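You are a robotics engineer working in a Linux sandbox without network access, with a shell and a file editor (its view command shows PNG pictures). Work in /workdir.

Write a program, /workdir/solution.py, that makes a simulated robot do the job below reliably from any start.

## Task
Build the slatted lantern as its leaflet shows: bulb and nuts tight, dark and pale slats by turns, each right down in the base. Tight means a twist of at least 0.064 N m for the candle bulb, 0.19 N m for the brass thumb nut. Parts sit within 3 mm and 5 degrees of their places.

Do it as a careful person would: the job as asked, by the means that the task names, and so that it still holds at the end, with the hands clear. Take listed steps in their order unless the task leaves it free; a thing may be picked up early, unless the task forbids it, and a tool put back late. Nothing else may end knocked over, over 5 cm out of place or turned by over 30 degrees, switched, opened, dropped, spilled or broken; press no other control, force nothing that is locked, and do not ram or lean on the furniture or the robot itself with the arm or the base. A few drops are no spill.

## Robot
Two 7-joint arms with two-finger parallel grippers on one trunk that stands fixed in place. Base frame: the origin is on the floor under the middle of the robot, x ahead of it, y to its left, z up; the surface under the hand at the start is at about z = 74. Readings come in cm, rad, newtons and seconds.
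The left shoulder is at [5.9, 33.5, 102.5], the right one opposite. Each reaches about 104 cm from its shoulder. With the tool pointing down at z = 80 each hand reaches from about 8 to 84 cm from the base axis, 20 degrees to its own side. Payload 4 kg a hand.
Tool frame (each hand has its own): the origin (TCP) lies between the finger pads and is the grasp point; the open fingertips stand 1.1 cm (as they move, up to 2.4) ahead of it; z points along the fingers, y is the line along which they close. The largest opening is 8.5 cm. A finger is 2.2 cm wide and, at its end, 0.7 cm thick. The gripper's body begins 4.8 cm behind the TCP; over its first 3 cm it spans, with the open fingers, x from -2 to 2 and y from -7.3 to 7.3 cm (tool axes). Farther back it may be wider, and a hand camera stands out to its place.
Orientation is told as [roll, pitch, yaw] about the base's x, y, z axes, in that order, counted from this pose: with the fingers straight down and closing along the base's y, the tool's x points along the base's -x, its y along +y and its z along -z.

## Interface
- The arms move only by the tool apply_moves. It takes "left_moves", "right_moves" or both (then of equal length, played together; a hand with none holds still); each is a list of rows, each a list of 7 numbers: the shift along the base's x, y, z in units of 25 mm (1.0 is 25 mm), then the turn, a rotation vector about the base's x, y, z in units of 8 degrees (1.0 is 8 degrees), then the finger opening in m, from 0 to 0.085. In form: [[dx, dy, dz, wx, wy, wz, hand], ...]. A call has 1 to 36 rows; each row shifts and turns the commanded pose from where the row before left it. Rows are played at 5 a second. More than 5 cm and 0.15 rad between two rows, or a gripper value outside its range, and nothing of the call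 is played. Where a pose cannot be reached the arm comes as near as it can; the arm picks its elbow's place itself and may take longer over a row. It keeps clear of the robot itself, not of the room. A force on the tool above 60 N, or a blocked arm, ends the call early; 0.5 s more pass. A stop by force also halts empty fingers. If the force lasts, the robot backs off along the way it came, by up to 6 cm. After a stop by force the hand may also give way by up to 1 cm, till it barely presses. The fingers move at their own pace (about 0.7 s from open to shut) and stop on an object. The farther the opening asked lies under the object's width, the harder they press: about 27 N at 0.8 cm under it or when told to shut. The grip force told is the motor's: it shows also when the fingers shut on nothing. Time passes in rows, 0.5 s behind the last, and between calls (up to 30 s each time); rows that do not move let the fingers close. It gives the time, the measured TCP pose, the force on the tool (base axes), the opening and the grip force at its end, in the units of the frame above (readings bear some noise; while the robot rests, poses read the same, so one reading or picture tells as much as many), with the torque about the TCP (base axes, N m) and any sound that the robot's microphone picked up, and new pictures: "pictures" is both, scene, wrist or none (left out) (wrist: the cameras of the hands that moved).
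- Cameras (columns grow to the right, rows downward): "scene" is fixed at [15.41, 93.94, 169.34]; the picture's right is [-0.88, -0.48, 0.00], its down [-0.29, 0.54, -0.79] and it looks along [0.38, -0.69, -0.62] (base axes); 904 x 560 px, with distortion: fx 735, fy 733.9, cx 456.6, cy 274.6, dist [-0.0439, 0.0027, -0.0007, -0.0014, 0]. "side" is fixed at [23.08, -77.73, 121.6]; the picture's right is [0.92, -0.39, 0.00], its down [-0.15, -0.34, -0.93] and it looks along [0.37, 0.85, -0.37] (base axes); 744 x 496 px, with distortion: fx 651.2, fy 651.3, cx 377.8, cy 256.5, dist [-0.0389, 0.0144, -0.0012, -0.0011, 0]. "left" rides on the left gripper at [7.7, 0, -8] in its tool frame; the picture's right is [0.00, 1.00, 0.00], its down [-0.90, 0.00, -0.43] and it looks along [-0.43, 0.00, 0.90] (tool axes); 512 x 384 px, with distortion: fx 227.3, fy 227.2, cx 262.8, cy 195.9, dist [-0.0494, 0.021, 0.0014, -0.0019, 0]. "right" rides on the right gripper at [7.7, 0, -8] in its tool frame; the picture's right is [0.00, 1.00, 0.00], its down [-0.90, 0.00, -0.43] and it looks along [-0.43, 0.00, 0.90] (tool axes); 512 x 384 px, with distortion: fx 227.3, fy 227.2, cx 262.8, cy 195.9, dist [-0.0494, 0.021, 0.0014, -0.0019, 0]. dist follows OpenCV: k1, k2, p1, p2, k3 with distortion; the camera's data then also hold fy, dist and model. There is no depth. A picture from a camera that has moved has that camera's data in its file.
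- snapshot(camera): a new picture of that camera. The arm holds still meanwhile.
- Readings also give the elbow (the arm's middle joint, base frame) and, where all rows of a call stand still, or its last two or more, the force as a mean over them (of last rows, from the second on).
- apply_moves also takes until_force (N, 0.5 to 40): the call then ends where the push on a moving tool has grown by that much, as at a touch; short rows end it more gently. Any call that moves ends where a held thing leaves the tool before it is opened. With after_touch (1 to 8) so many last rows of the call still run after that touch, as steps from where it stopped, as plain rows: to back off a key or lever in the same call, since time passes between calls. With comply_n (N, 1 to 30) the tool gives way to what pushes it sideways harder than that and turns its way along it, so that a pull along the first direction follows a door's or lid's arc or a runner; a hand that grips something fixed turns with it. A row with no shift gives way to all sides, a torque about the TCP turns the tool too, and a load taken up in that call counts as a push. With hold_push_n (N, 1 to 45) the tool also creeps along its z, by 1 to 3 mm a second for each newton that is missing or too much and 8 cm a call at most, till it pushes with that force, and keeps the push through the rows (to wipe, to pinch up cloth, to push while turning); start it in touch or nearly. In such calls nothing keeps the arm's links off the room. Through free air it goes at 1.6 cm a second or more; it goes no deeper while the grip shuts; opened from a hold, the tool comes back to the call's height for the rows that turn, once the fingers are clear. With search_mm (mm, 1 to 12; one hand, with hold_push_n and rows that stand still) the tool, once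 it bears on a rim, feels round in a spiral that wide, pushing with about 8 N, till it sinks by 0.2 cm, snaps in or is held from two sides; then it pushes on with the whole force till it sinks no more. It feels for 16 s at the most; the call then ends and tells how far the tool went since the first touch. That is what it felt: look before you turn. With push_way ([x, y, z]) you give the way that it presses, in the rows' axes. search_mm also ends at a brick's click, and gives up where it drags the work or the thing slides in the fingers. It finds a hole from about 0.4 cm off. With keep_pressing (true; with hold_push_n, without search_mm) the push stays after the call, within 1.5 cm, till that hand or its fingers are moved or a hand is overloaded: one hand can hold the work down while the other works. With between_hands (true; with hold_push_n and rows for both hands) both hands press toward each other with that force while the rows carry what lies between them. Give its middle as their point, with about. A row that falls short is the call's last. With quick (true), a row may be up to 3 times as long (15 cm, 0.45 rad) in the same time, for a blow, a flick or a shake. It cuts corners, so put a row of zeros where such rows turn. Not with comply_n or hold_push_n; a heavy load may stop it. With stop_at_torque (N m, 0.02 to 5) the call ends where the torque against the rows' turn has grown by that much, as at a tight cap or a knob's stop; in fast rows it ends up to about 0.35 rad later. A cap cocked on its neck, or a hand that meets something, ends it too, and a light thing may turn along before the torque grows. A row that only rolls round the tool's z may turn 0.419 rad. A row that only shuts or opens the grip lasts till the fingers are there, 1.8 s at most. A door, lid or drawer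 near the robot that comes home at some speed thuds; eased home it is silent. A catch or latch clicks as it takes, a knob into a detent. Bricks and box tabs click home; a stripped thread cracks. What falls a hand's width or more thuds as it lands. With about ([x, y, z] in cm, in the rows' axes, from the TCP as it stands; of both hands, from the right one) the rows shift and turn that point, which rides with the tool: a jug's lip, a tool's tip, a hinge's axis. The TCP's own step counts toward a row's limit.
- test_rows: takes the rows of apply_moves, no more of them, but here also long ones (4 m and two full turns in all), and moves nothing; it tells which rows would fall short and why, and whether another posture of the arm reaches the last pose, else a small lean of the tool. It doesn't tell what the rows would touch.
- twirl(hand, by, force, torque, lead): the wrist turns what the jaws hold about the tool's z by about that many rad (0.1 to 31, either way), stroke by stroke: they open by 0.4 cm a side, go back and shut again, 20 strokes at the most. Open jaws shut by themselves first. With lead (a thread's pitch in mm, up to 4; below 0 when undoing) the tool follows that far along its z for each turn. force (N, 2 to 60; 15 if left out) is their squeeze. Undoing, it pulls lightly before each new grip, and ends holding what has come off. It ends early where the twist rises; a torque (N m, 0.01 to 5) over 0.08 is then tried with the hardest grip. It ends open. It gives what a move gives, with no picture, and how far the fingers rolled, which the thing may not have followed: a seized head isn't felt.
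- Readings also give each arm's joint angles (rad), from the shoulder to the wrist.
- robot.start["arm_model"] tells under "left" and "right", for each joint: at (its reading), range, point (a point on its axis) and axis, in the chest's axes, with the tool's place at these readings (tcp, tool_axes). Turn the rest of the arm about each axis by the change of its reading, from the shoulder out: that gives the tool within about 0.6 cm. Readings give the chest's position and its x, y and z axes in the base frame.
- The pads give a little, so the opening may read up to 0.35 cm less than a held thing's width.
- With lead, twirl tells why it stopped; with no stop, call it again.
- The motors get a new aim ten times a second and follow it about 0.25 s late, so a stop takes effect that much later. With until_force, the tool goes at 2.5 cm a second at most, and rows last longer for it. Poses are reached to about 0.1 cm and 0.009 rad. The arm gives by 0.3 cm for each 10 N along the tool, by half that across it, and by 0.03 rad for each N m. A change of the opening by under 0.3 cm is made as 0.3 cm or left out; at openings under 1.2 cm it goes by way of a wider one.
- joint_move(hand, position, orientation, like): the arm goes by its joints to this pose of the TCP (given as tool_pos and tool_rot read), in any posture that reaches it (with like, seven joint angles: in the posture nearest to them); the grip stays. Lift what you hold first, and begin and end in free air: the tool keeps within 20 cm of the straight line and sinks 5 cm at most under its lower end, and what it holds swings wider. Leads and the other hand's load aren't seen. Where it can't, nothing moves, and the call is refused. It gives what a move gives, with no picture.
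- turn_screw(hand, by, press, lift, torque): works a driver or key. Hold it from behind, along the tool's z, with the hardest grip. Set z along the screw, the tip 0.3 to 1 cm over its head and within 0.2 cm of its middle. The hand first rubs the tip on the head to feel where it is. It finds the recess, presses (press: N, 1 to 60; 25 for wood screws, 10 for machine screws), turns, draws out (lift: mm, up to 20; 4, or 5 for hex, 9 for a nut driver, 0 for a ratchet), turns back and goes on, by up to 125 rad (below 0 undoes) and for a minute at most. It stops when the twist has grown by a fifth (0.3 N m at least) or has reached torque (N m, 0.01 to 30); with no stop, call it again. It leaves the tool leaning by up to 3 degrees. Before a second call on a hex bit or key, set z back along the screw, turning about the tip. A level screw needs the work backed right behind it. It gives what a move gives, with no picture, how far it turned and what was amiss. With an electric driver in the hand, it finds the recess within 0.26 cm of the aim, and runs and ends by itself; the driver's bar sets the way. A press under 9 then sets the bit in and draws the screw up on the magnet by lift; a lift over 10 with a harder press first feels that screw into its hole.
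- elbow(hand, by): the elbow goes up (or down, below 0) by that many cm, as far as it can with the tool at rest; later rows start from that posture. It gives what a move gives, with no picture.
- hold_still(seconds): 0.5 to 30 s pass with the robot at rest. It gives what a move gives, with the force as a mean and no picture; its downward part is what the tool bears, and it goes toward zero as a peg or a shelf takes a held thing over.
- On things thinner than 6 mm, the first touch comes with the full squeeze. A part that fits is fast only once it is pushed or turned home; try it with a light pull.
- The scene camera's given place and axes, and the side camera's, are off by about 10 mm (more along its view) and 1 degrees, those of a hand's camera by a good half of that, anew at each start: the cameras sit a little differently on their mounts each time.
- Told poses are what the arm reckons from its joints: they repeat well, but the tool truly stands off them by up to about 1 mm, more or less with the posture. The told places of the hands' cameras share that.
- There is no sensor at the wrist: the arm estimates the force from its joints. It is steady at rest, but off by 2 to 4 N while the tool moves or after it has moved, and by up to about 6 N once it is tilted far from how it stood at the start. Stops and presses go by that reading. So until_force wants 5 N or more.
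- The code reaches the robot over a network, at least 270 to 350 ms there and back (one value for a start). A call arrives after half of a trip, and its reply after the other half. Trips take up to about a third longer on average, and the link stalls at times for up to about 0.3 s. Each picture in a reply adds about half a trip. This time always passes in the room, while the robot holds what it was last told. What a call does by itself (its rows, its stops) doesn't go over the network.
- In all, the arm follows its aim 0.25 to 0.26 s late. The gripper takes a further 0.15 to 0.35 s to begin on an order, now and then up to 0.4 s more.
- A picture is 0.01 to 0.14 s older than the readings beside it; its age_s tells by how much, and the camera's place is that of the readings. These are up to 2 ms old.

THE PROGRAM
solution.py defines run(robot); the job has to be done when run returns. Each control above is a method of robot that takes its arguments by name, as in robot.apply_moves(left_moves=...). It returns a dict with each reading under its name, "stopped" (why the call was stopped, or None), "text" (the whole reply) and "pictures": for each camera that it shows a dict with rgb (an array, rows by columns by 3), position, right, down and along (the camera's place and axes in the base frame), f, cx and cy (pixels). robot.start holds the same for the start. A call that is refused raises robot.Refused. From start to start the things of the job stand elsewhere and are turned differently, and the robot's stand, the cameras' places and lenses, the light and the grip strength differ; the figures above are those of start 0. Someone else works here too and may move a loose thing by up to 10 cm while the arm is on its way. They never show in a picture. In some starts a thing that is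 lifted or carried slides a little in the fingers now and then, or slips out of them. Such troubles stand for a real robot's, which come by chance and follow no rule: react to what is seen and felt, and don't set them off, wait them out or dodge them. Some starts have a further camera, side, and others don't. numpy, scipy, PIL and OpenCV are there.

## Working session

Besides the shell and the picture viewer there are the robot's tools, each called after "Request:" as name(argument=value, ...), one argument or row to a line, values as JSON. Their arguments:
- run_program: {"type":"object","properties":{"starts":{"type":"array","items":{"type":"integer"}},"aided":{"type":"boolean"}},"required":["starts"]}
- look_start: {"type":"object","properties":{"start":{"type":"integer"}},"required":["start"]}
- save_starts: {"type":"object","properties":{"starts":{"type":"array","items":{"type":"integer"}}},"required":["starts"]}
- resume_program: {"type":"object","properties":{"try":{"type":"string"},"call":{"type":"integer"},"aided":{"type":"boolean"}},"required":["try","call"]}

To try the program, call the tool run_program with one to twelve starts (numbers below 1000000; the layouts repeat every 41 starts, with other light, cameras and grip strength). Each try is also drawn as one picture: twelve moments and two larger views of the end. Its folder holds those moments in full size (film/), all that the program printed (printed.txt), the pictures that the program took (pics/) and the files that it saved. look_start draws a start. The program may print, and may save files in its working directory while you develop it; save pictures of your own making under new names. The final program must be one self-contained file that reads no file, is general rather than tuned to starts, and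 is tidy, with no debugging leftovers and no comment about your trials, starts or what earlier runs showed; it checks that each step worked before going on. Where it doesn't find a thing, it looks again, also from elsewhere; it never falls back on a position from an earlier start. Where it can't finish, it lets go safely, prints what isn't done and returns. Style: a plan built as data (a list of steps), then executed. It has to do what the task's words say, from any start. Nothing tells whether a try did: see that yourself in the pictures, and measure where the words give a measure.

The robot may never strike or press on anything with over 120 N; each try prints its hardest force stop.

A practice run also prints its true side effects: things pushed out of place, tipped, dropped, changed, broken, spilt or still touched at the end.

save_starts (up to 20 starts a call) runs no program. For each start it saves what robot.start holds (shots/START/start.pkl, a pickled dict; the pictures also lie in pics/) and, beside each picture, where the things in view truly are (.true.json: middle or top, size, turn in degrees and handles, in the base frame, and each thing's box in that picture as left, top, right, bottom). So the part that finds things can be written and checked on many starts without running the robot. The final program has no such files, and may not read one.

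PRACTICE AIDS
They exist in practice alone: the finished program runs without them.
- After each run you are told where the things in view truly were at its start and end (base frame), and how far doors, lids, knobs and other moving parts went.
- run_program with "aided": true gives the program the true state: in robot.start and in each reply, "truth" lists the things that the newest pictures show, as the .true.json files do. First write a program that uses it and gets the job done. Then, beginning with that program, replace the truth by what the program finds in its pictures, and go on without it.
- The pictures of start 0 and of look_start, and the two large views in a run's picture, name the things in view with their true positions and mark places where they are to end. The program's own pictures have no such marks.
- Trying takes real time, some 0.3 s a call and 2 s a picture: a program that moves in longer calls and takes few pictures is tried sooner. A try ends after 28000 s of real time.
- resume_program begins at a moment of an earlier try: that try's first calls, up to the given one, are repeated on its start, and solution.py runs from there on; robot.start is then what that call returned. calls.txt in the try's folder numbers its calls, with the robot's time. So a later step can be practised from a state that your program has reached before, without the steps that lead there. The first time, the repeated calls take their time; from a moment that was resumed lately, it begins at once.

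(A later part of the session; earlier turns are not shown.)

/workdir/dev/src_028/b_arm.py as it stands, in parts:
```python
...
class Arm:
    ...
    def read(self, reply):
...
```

```bash
cd /workdir/dev; rm -rf src_pre_wrap; cp -r src src_pre_wrap; cat > wrapl.py <<'E'
# wraps long lines at the shallowest comma / keyword inside brackets, aligned with the opening bracket
import io,tokenize,glob,ast
LIM=120
def wrap_file(f):
    left=[]
    for _ in range(400):
        src=open(f).read(); L=src.split('\n')
        n=next((i for i,l in enumerate(L) if len(l)>LIM and l not in left),None)
        if n is None: return left
        toks=list(tokenize.generate_tokens(io.StringIO(src).readline)); stack=[]; cands=[]; fs=0
        for k,t in enumerate(toks):
            if t.type==tokenize.FSTRING_START: fs+=1
            if t.type==tokenize.FSTRING_END: fs-=1; continue
            if t.start[0]==n+1 and stack and (not fs or t.type==tokenize.FSTRING_START) and t.type not in (tokenize.NL,tokenize.COMMENT) and toks[k-1].end[0]==n+1:
                col=t.start[1]; ind=stack[-1][1]+1; prev=toks[k-1].string
                rank={'for':0,'if':0.3,'and':0.6,'or':0.5,'else':0.6,'+':1.6,'*':1.9}.get(t.string) if toks[k-1].end[1]<col else None
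                if rank is None and prev==',': rank=1
                if rank is not None and t.string in '+*' and prev==',': rank=1
                inlambda=any(x.string in('for',) for x in toks[max(0,k-8):k]) and not any(x.string=='in' for x in toks[max(i for i in range(max(0,k-8),k) if toks[i].string=='for'):k])
                if rank is not None and not inlambda and col-1<=LIM and ind+len(L[n])-col<=LIM and col-ind>8:
                    cands.append((len(stack)*2+rank+0.004*abs(col-85),col,ind))
            if t.type==tokenize.OP and not fs:
                if t.string in '([{': stack.append(t.start)
                elif t.string in ')]}': stack.pop()
            if t.start[0]>n+1: break
        if not cands: left.append(L[n]); continue
        _,col,ind=min(cands); L[n:n+1]=[L[n][:col].rstrip(),' '*ind+L[n][col:]]
        print('\n'.join(L[n:n+2])); new='\n'.join(L); assert ast.dump(ast.parse(new))==ast.dump(ast.parse(src)); open(f,'w').write(new)
out=[]
for f in sorted(glob.glob('src/*.py')): out+=[(f,l) for l in wrap_file(f)]
print('LEFT'); [print(f[4:5],l) for f,l in out]
E
python wrapl.py
```

```text
                    add(half * (out + s * Z), np.cross(Z, out), -out - s * Z,
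                        (out @ eye > half[0]) + int(s * eye[2] > half[2]))
                    add(half * (flank + (2 * ticks(2 * half[2]) - 1) * Z), Z, -flank,
                        int(half[2] > 0.1 and length(eye[:2]) > half[0]))
                add(half * (ahead / far + math.sqrt(max(1 - far ** -2, 0)) * out),
                    unit(half * np.cross(ahead, out)), -half * out, 1)
            count = max(1, math.ceil(max(length(b[:3, 3] - a[:3, 3]) / 4,
                                         (abs(yaw) + length(swing_b - swing_a)) / 0.14)))
                                           turn(swing_a + t ** pace * (swing_b - swing_a)) @ facing(yaw_a + t * yaw,
                                                                                                    0)))
        return self.follow(line(self.aim, pose(self.aim[:3, 3] + np.round(goal[:3, 3] - self.tool[:3, 3], 1), axes),
                                step), **options)
SLAT_SHAPE = dict(height=17.7,
                  solids=[box((-1.2, 1.2), (-0.25, 0.25), (0, 15.5)), box((-1.6, 1.6), (-0.25, 0.25), (15.5, 17.7))],
                  side_holds=[(h, 0.9, w) for h in (9.5, 11.5, 7.5, 5.5, 13.5, 3.5, 1.5) for w in (0.5, 2.4)]
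                  + [(16.6, 0.9, 3.2), (16.6, 0.9, 0.5)])
COLLAR = Kind("brass collar", 1.4, [rod(2.83, 0, 1.38, bore=2.62)], BRASS,
              mouths(1.35, 0.22), tilts=(0, 20, 180), rests=(0, 180),
BULB = Kind("candle bulb", 8.6, [rod(0.62, 0.1, 2.2), rod(1.72, 1.4, 8.6, form="egg")],
            CREAM, tilts=(0, 45, 82, 98), rests=(98,),
            side_holds=[(5.0, 1.1, 3.45), (0.6, 0.5, 1.35), (5.0, 0.5, 3.45),
                        (4.2, 0.5, 3.45), (5.8, 0.5, 3.45), (0.2, 0.4, 1.35),
SHADE = Kind("opal shade", 11.0, [rod(2.5, 0, 11)], WHITE, mouths(2.22, 0, 11),
             tilts=(0, 90), rests=(0, 90), reversible=True,
SLEEVE = Kind("corner sleeve", 13.0, [rod(0.79, 0, 13)], BLACK, mouths(0.38, 0, 13),
              tilts=(0, 90), rests=(0, 90), reversible=True,
             holds=[(0.5, 1.0, 3.5), (0.6, 0.4, 3.5)], leans=(0, 10, 20, 30, -10, -20, -30),
             side_holds=[(0.5, 1.0, 3.5)])
NUT = Kind("thumb nut", 1.6, [rod(0.58, 0, 0.5), rod(1.18, 0.5, 1.6)], BRASS,
           mouths(0.32, 0, 1.6), tilts=(0, 38, 90, 140, 180),
            + [rod(0.3, 0, ROD_TIP, x, y) for x, y in CORNERS], WOOD,
            slot_mouths(0) + mouths(0.73, SOCKET_TOP), spins=4)
                for (rank, hold), lean,
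                (cost, steep) in product(enumerate(kind.side_holds), leans, ((0, 2), (0.3, 0.55), (0.5, 0.45)))]
            last, pick = best_column(arm, bench, held, held.part.place,
                                     draw_out(bench, held.part), opening, bound - spent)
    found = [(cost, grip, width,
              *best_column(arm, bench, Hold(part, inverse(grip), width), place, straight, width + RELEASE_PLAY))
        ends = [(giver, given), (taker, taken), (giver, given @ pose(-APPROACH * Z)),
                (taker, taken @ pose(-APPROACH * Z))]
        forearms = clearance(giver.forearm(given).skin(3), 0, taker.solids(taken),
                             4), clearance(taker.forearm(taken).skin(3), 0, giver.solids(given), 4)
        if min(forearms) > 3 and all(arm.strain(tool) < 0.9 and room_along([tool], WIDEST, bench.solids(part)) > 1
                                     for arm, tool in ends):
            free = [ok and room_along([tool], width + RELEASE_PLAY, solids, cap=0.1) >= 0
                    for ok, tool in zip(easy, tools)]
    rooms = [solid.distance(points) - 0.1 * (solid.extent()[1][2] - bench.floor)
             for solid in bench.stands + bench.things(*without)]
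    for arm, opening, yaw, lean, side, height in product(arms, (6.2, WIDEST),
                                                         range(0, 360, 30), (0, 15), (-1, 1), (-0.5, 0.4)):
        if max(arm.strain(start), arm.strain(end)) < 0.9 and room_along([start], opening,
                                                                        solids + part.solids(), cap=0.1) > 0.05:
            worth = room_along(line(start, end, 1.0) + rises, opening,
                               solids) / (2 + height + max(-arm.sign * start[1, 3], 0) / 5)
        return min(room_along(path, opening, solids, arm.held),
                   room_along(path, opening, other.solids(), arm.held, 3) / 2, apart / 2)
                  [back, drawn_in(high[0]), drawn_in(high[1]), high[1]],
                  [drawn_in(start), drawn_in(high[0]), drawn_in(high[1]), high[1]]):
        shares = [1 - np.any([solid.blocks(eye, points, -0.1) for solid in screens], 0).mean()
                  for points, screens in scenes]
        return (0.1 + 0.3 * shares[0]
                + 0.6 * shares[1]) * (0.4 + min(abs(sight @ tools[0][:3, 1]), 0.7)) * (2 - length(target - eye) / 60)
        options.append((worth(tool)
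                        * (1 - 0.15 * arm.strain(tool) - 0.02 * abs(arm.wrist_joints(tool)[1] - arm.joints[6])), tool))
        if value > 0 and room_along([tool], WIDEST, solids) > 1.2 and room_between(worker, tools[::3] + tools[-1:],
                                                                                   arm, tool) > 2.5:
            pieces.append(np.column_stack([kind.tapered(points), along, inward,
                                           np.where(contour, 1, 0.3) * foreshortened, darker])[keep])
        pixels, ahead, inside = self.view.project(points + 0.01
                                                  * np.stack([0 * points, self.along, self.inward]) @ place[:3, :3].T)
        tones = sample(self.view.tones,
                       pixels[:, None, None] + steps[:, None, None] * normals[:, None, None] + beside).mean(2)
        offset = steps[2:-2][pick[1]] + 0.25 * np.clip((after - before) / np.maximum(2 * here - before - after, 1e-6),
                                                       -1, 1)
    found = [(n, trace) for n, body in enumerate(bodies)
             for trace in traces(body.kind, body.place, body.views, body.solids)]
    slacks = [(*b.slack, 0.06 / np.ptp(b.kind.skin(), axis=0).max())
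              for b in bodies] + [(*slack, 1) for _, slack in rigs]
                                      (slope.reshape(len(points), -1), offset,
                                       sure * trace.weight, np.full(len(points), n))):
            step = np.linalg.solve(slopes.T @ (slopes * trust[:, None]) + prior,
                                   slopes.T @ (trust * offsets) - prior @ change)
        scores = scan(body.kind, place, shifts, body.views,
                      body.solids) - np.linalg.norm(shifts * (0.06, 0.06, 0.015), axis=1)
    votes = sum(view.sees(points + 0.6 * unit(view.eye - points),
                          solids) @ sample(view.likeness(kind.colour), view.project(points))
        grey = cv2.resize(cv2.cvtColor(view.rgb, cv2.COLOR_RGB2GRAY), None, fx=1.5,
                          fy=1.5, interpolation=cv2.INTER_CUBIC)
            good = (np.linalg.norm(ways_a - ways_b,
                                   axis=1) > 0.02) & (np.abs(misses(np.zeros(6), [(a, b, ways_a, ways_b)])) < 12)
        error = least_squares(lambda e: np.append(misses(e, pairs), 0.15 * e / usual),
                              error, loss="cauchy", f_scale=scale, x_scale=usual).x
    return (clearance(skin, 0, [bench.mat, bench.surroundings[0]]) > -0.3
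            and clearance(skin, 0, bench.solids(part)) < 0.35
    scores = np.array([np.maximum(*(votes.score(kind, shifted(place, z * Z))
                                    for z in (-MAT_THICKNESS, kind.raised / 2)))
        fits = settle(kind, [place for place in guesses if not collides(Part(kind, place), others)],
                      shifts, votes.views, solids)
        return max((part for part in fits if is_plausible(part, votes.views, bench)),
                   key=lambda part: part.merit, default=None)
                guesses.append(mouth @ pose(axes=turn(angle * axis)) @ pose(-min(0.2 / (abs(angle) + 0.01), SLOT_DEPTH)
                                                                            * Z))
        found = [detector.detect(np.clip(layer, 0, 255).astype(np.uint8))[0]
                 for layer in (view.tones[..., 0], 2 * view.tones[..., 2] + 100)]
        self.ends = ends[(np.linalg.norm(ends[:, 1] - ends[:, 0], axis=1) > 14) & (sample(unknown,
                                                                                          along).mean(1) > 0.55)]
    pairs = np.argwhere(np.triu((np.abs(normals @ normals.T) < math.cos(15 * DEG)) & (eyes[:, None,
                                                                                           1] != eyes[:, 1]))).T
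        (a, b), (level_a,
                 level_b) = normals[pairs], (normals * eyes).sum(1)[pairs][..., None] + np.reshape(sides, (2, 1, 1))
        spans = np.sort(((to_eye * way[:, None]).sum(3) - slant
                         * (rays[pairs] * to_eye).sum(3)) / (1.0001 - slant ** 2), 2)
        used = np.abs((rays * plane[:, None]).sum(2)).max(1) * np.linalg.norm(best.mean(0) - eyes,
                                                                              axis=1) < radius + 0.35
            if run[:, 2].max() > bench.floor + 1.2
            and min(solid.distance(run.mean(0)) for solid in bench.surroundings + bench.stands) > 1.5)
            places = [rolls[k] @ pose(half_width * X, ends)
                      for k in peaks[np.argsort(-other_edge[peaks])[:3]] for ends in (None, DOWN)]
    groups = [kind.tilts[1:]] if kind in SLATS else [kind.tilts[:1],
                                                     kind.tilts[1:]] if len(kind.tilts) == 2 else [kind.tilts]
    return Solid("box", pose((*middle, floor - MAT_THICKNESS / 2), turn(wrap(angle, 90) * DEG * Z)),
                 np.array([*size, MAT_THICKNESS]) / 2)
        guesses = [turned(place, swing, hint.middle() + 5 * Z) for place in rises
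                   for swing in grid(4 * DEG, 4 * DEG, 0, 2 * DEG)]
        seen += distinct(fits + (settle(hint.kind, guesses, grid(0.2, 0.2, 0.2, 0.2), views, bench.things())
                                 if hint.kind in SLATS else []),
        apart = arm.sign * (poses[-1] - other.tool)[1, 3] > -8 and room_between(arm, poses[::3] + poses[-1:],
                                                                                other, other.tool) > 2
        marks = [mark for mark in bench.fixtures + bench.fitted(COLLAR, SLEEVE, FRAME)
                 if mark is not part and len(views) > 1
        bodies = [Body(mark.kind, mark.seat, views, bench.things(mark), FIXED if mark.kind is BASE else SEATED_SLACK)
                  for mark in marks]
        body = self.sight(part, [arm], RESTING_SLACK, None, grid(1.5, 1.5, 0, 0.15),
                          grid(0, 0, 18 * DEG * (tilt(thought) > 0.5), 6 * DEG))
        self.sight(part, self.arms if both
                   else [arm], HELD_SLACK, arm.tool, SLIDES, SWINGS * (2.5 if arm.held.interim and not both else 1))
        return next((part for part in bench.all(self.kind)
                     if length(part.place[:3, 3] - foot) < 1.2 and tilt(part.place) < 15 * DEG), None)
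    if part.kind is NUT or not (hand_over(cell, final, False)
                                or hand_over(cell, grips(part.kind, (90, -90, 180)), True)):
        tool = None if held.interim else best_column(arm, bench, held, seat.goal(bench),
                                                     seat.gate, held.width + RELEASE_PLAY, leeway=0.13)[1]
    near = length(part.middle() - carry(goal, part.kind.height / 2
                                        * Z)) < 0.28 and gap_between(goal, part.place)[1] < 4.5 * DEG
        astray = [part for part in parts
                  if bench.surrounds(part) or tilt(part.place) > 10 * DEG and part.kind is not NUT]
                handicaps = {arm: 0 if placing_grips(cell.other(arm), bench, group[0], goal, seat.gate) else 1
                             for arm in cell.arms}
    costs = np.array([[cost + best_column(arm, bench, Hold(part, inverse(grip), width),
                                          stop.goal(bench), stop.gate, width + RELEASE_PLAY)[0]
    if arm is None or angle_between(arm.tool[:3, 2],
                                    -Z) > 3 * DEG or length(arm.tool[:2, 3] - bench.lantern[:2, 3]) > 0.25:
            Step("shade into the collar", mount,
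                 Seat(SHADE, pose(0.25 * Z), gate=10.2, home=0.35, search=4, guide=COLLAR))]
LEFT
b             if abs(steady[-1] - rolls[-1]) < 1 and min(first, ROLL_RANGE[0]) - 0.15 < steady.min() <= steady.max() < max(first, ROLL_RANGE[1]) + 0.15:
b         """A straight move by which the measured pose is to get to the goal; the arm's aims lie 1 mm and 0.5 deg apart."""
d     """The tool's pose in a part's frame; along the ways that they point steeply, the fingertips stay within its outline."""
e     """Fits a thing that has most likely stayed, but may have moved by one of some shifts and swings in its pivot's frame."""
f         count = 1 if period < 0.5 else math.ceil(period * np.linalg.norm(skin[:, :2], axis=1).max() / (0.8 if lean % 90 == 0 else 1.2))
f     """The best fits at the spots that look like a kind of thing at a height above the mat, the most likely spot first."""
f     """The axes of rods with a radius (none for an edge) whose flanks two views show, the best first; a stroke serves only one."""
f     """The best fits of a long part that leans or lies on other things, along the straight edges that nothing explains."""
g         """Sweeps both empty hands' cameras over the table and finds the loose parts; hints are parts that may be there."""
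g         """Measures where a loose part lies. One that does not show has gone, unless a new survey has found it there again."""
```

```bash
cd /workdir/dev; ls; wc -l src/*.py src_pre_wrap/*.py; cat mk.sh; cat src/a_geom.py
```

```text
ba.py
cache
cam.py
d4_left.npy
d4_right.npy
dbg.py
e1.py
e2.py
e3.py
e4.py
e5.py
e6.py
e7.py
e8.py
e9.py
ed1.py
ed2.py
ed3.py
ends.py
exp_common.py
inject.py
lg
lib0.py
lines.py
mk.sh
mont.py
mv.sh
o1.txt
o2.txt
off.py
rs.py
sk.py
sq.py
src
src_016
src_020
src_021
src_021a
src_021b
src_022
src_022pre
src_023
src_028
src_pre_wrap
st.py
stub.py
sub.py
t1.py
t10.py
t11.py
t12.py
t13.py
t14.py
t15.py
t16.py
t17.py
t18.py
t19.py
t2.py
t20.py
t21.py
t22.py
t23.py
t24.py
t25.py
t26.py
t27.py
t28.py
t29.py
t3.py
t30.py
t31.py
t32.py
t33.py
t34.py
t35.py
t36.py
t37.py
t4.py
t40.py
t41.py
t42.py
t43.py
t44.py
t45.py
t5.py
t50.py
t51.py
t52.py
t53.py
t54.py
t55.py
t56.py
t57.py
t58.py
t59.py
t6.py
t60.py
t61.py
t62.py
t63.py
t64.py
t65.py
t7.py
t8.py
t9.py
top.py
truthbench.py
twist.py
vt.py
wrapl.py
x_a.py
x_b.py
x_col.py
x_data.py
x_stop.py
   231 src/a_geom.py
   235 src/b_arm.py
   182 src/c_kit.py
   377 src/d_plan.py
   304 src/e_view.py
   396 src/f_find.py
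   164 src/g_cell.py
   476 src/h_steps.py
    89 src/i_run.py
   228 src_pre_wrap/a_geom.py
   232 src_pre_wrap/b_arm.py
   172 src_pre_wrap/c_kit.py
   360 src_pre_wrap/d_plan.py
   291 src_pre_wrap/e_view.py
   379 src_pre_wrap/f_find.py
   159 src_pre_wrap/g_cell.py
   468 src_pre_wrap/h_steps.py
    88 src_pre_wrap/i_run.py
  4831 total
#!/bin/bash
# mk.sh files... : src + files -> solution.py
cd /workdir/dev; cat src/[a-z]_*.py "$@" > ../solution.py
import math
from dataclasses import dataclass, field, replace
from functools import cached_property, lru_cache
from itertools import combinations, islice, product, takewhile

import cv2
import numpy as np
from scipy import ndimage
from scipy.optimize import least_squares
from scipy.spatial.transform import Rotation

# ----------------------------------------------------------------------------------------------
# Poses and solids. Lengths are in cm, angles in rad; a pose is a 4 x 4 matrix.
# ----------------------------------------------------------------------------------------------

DEG = math.pi / 180
X, Y, Z = np.eye(3)
DOWN = np.diag([-1.0, 1.0, -1.0])


class Trouble(Exception):
    """A step did not work out."""


def unit(v):
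    v = np.asarray(v, float)
    return v / np.maximum(np.linalg.norm(v, axis=-1, keepdims=True), 1e-12)


def length(v):
    return float(np.linalg.norm(v))


def wrap(angle, period=2 * math.pi):
    return (angle + period / 2) % period - period / 2


def turn(vector):
    return cv2.Rodrigues(np.asarray(vector, float))[0]


def turn_vector(matrix):
    return Rotation.from_matrix(matrix).as_rotvec()


def turn_between(a, b):
    """The smallest turn that takes direction a to direction b."""
    axis = np.cross(a, b)
    if length(axis) < 1e-9:
        return np.eye(3) if np.dot(a, b) > 0 else turn(math.pi * unit(np.cross(a, [0.3, 0.9, 0.1])))
    return turn(unit(axis) * math.atan2(length(axis), np.dot(a, b)))


def angle_between(a, b):
    return math.atan2(length(np.cross(a, b)), np.dot(a, b))


def pose(position=(0, 0, 0), axes=None):
    result = np.eye(4)
    result[:3, 3] = position
    if axes is not None:
        result[:3, :3] = axes
    return result


def inverse(p):
    return pose(-p[:3, :3].T @ p[:3, 3], p[:3, :3].T)


def carry(p, points):
    return np.asarray(points, float) @ p[:3, :3].T + p[:3, 3]


def shifted(p, shift):
    return pose(shift) @ p


def turned(p, vector, about):
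    return pose(about, turn(vector)) @ pose(-np.asarray(about)) @ p


def gap_between(a, b):
    """Distance and angle between two poses."""
    return length(a[:3, 3] - b[:3, 3]), length(turn_vector(a[:3, :3] @ b[:3, :3].T))


def heading(p):
    return math.atan2(p[1, 0], p[0, 0])


def tilt(p):
    return angle_between(p[:3, 2], Z)


def facing(yaw, lean):
    """Tool axes with the fingers leaning from straight down toward yaw; the camera trails."""
    return turn(yaw * Z) @ turn(-lean * Y) @ DOWN


@dataclass
class Solid:
    """A box, a cylinder along z or an ellipsoid, by its middle pose and its half sizes."""
    form: str
    place: np.ndarray
    half: np.ndarray
    bore: float = 0.0

    def at(self, p):
        return Solid(self.form, p @ self.place, self.half, self.bore)

    def distance(self, points):
        local = (points - self.place[:3, 3]) @ self.place[:3, :3]
        if self.form == "egg":
            size = np.linalg.norm(local / self.half, axis=-1)
            return size * (size - 1) / np.maximum(np.linalg.norm(local / self.half ** 2, axis=-1), 1e-9)
        if self.form == "box":
            out = np.abs(local) - self.half
        else:
            out = np.stack([np.hypot(local[..., 0], local[..., 1]) - self.half[0],
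                            np.abs(local[..., 2]) - self.half[2]], -1)
        return np.linalg.norm(np.maximum(out, 0), axis=-1) + np.minimum(out.max(-1), 0)

    def extent(self):
        reach = np.abs(self.place[:3, :3]) @ self.half
        return self.place[:3, 3] - reach, self.place[:3, 3] + reach

    def skin(self, spacing):
        """Points spread over the surface."""
        ticks = [np.linspace(-h, h, max(2, math.ceil(2 * h / spacing) + 1)) for h in self.half]
        if self.form == "box":
            points = np.stack(np.meshgrid(*ticks), -1).reshape(-1, 3)
            return carry(self.place, points[(np.abs(points) >= self.half - 1e-9).any(1)])
        count = 4 * max(2, math.ceil(math.pi / 2 * self.half[0] / spacing))
        angle, z = np.meshgrid(np.arange(count) * 2 * math.pi / count, ticks[2])
        radius = self.half[0] * (np.sqrt(np.maximum(1 - (z / self.half[2]) ** 2, 0)) if self.form == "egg" else 1)
        return carry(self.place, np.stack([radius * np.cos(angle), radius * np.sin(angle), z], -1).reshape(-1, 3))

    def blocks(self, eye, points, slack=0.08):
        """Which of the sight lines from the eye to the points pass through this solid."""
        half = np.maximum(self.half - slack, 0.02)
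        start = (eye - self.place[:3, 3]) @ self.place[:3, :3] / half
        way = (points - eye) @ self.place[:3, :3] / half
        enter, leave = np.zeros(len(points)), np.ones(len(points))
        round_axes = {"box": 0, "rod": 2, "egg": 3}[self.form]
        if round_axes:
            s, w = start[:round_axes], way[:, :round_axes]
            a, b = np.maximum((w * w).sum(1), 1e-12), w @ s
            root = np.sqrt(np.maximum(b * b - a * (s @ s - 1), 0))
            enter, leave = np.maximum(enter, (-b - root) / a), np.minimum(leave, (-b + root) / a)
        for k in range(round_axes, 3):
            w = np.where(np.abs(way[:, k]) < 1e-9, 1e-9, way[:, k])
            near, far = (-1 - start[k]) / w, (1 - start[k]) / w
            enter, leave = np.maximum(enter, np.minimum(near, far)), np.minimum(leave, np.maximum(near, far))
        blocked = leave > enter
        if self.bore:
            ends = [np.hypot(*(start[:2] + t[:, None] * way[:, :2]).T) * half[0] for t in (enter, leave)]
            blocked &= np.maximum(*ends) > self.bore + slack
        return blocked

    def outline(self, eye, spacing):
        """The edges that face the eye: points, directions, the way into the solid, and whether each is a contour."""
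        eye, half, edges = carry(inverse(self.place), eye), self.half, []

        def ticks(size, least=1):
            count = max(least, round(size / spacing))
            return (np.arange(count)[:, None] + 0.5) / count

        def add(points, along, inward, faces):
            columns = [np.broadcast_to(v, points.shape) for v in (points, along, inward, np.reshape(faces, (-1, 1)))]
            edges.append(np.stack(columns, 1)[columns[3][:, 0] > 0])

        if self.form == "box":
            for k, a, b in product(range(3), (-1, 1), (-1, 1)):
                u, v, w = np.roll(np.eye(3), -k, 0) * [[1], [a], [b]]
                if half[k] > 0.1:
                    add(half * (v + w + (2 * ticks(2 * half[k]) - 1) * u), u, -v - w,
                        sum(eye @ n > half @ np.abs(n) for n in (v, w)))
        else:
            angle = 2 * math.pi * ticks(2 * math.pi * half[0], 10)
            if self.form == "rod":
                out = np.cos(angle) * X + np.sin(angle) * Y
                for s in (-1, 1):
                    add(half * (out + s * Z), np.cross(Z, out), -out - s * Z,
                        (out @ eye > half[0]) + int(s * eye[2] > half[2]))
                    side = math.atan2(eye[1], eye[0]) + s * math.acos(min(half[0] / max(length(eye[:2]), 1e-6), 1))
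                    flank = np.array([math.cos(side), math.sin(side), 0])
                    add(half * (flank + (2 * ticks(2 * half[2]) - 1) * Z), Z, -flank,
                        int(half[2] > 0.1 and length(eye[:2]) > half[0]))
            else:
                angle = 2 * math.pi * ticks(math.pi * (half[0] + half[2]))
                ahead, far = unit(eye / half), length(eye / half)
                side = unit(np.cross(ahead, (0.01, 0.02, 1)))
                out = np.cos(angle) * side + np.sin(angle) * np.cross(ahead, side)
                add(half * (ahead / far + math.sqrt(max(1 - far ** -2, 0)) * out),
                    unit(half * np.cross(ahead, out)), -half * out, 1)
        edges, axes = np.concatenate(edges), self.place[:3, :3].T
        return carry(self.place, edges[:, 0]), edges[:, 1] @ axes, edges[:, 2] @ axes, edges[:, 3, 0] == 1


def box(x, y, z):
    """A box between two bounds along each axis."""
    bounds = np.array([x, y, z], float)
    return Solid("box", pose(bounds.mean(1)), np.abs(bounds[:, 1] - bounds[:, 0]) / 2)


def rod(radius, low, high, x=0.0, y=0.0, form="rod", bore=0.0):
    return Solid(form, pose((x, y, (low + high) / 2)), np.array([radius, radius, (high - low) / 2]), bore)


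def bar(a, b, half_x, half_y, form="box"):
    """A box or cylinder that runs from point a to point b."""
    a, b = np.asarray(a, float), np.asarray(b, float)
    return Solid(form, pose((a + b) / 2, turn_between(Z, unit(b - a))), np.array([half_x, half_y, length(b - a) / 2]))


def clearance(points, margins, solids, cap=1.5):
    """The least room, beyond their margins, between some points and some solids."""
    points = points.reshape(-1, 3)
    margins = np.resize(margins, len(points))
    reach = cap + margins.max()
    low, high = points.min(0) - reach, points.max(0) + reach
    least = cap
    for solid in solids:
        a, b = solid.extent()
        if (a > high).any() or (b < low).any():
            continue
        near = ((points > a - reach) & (points < b + reach)).all(1)
        if near.any():
            least = min(least, (solid.distance(points[near]) - margins[near]).min())
    return least
```

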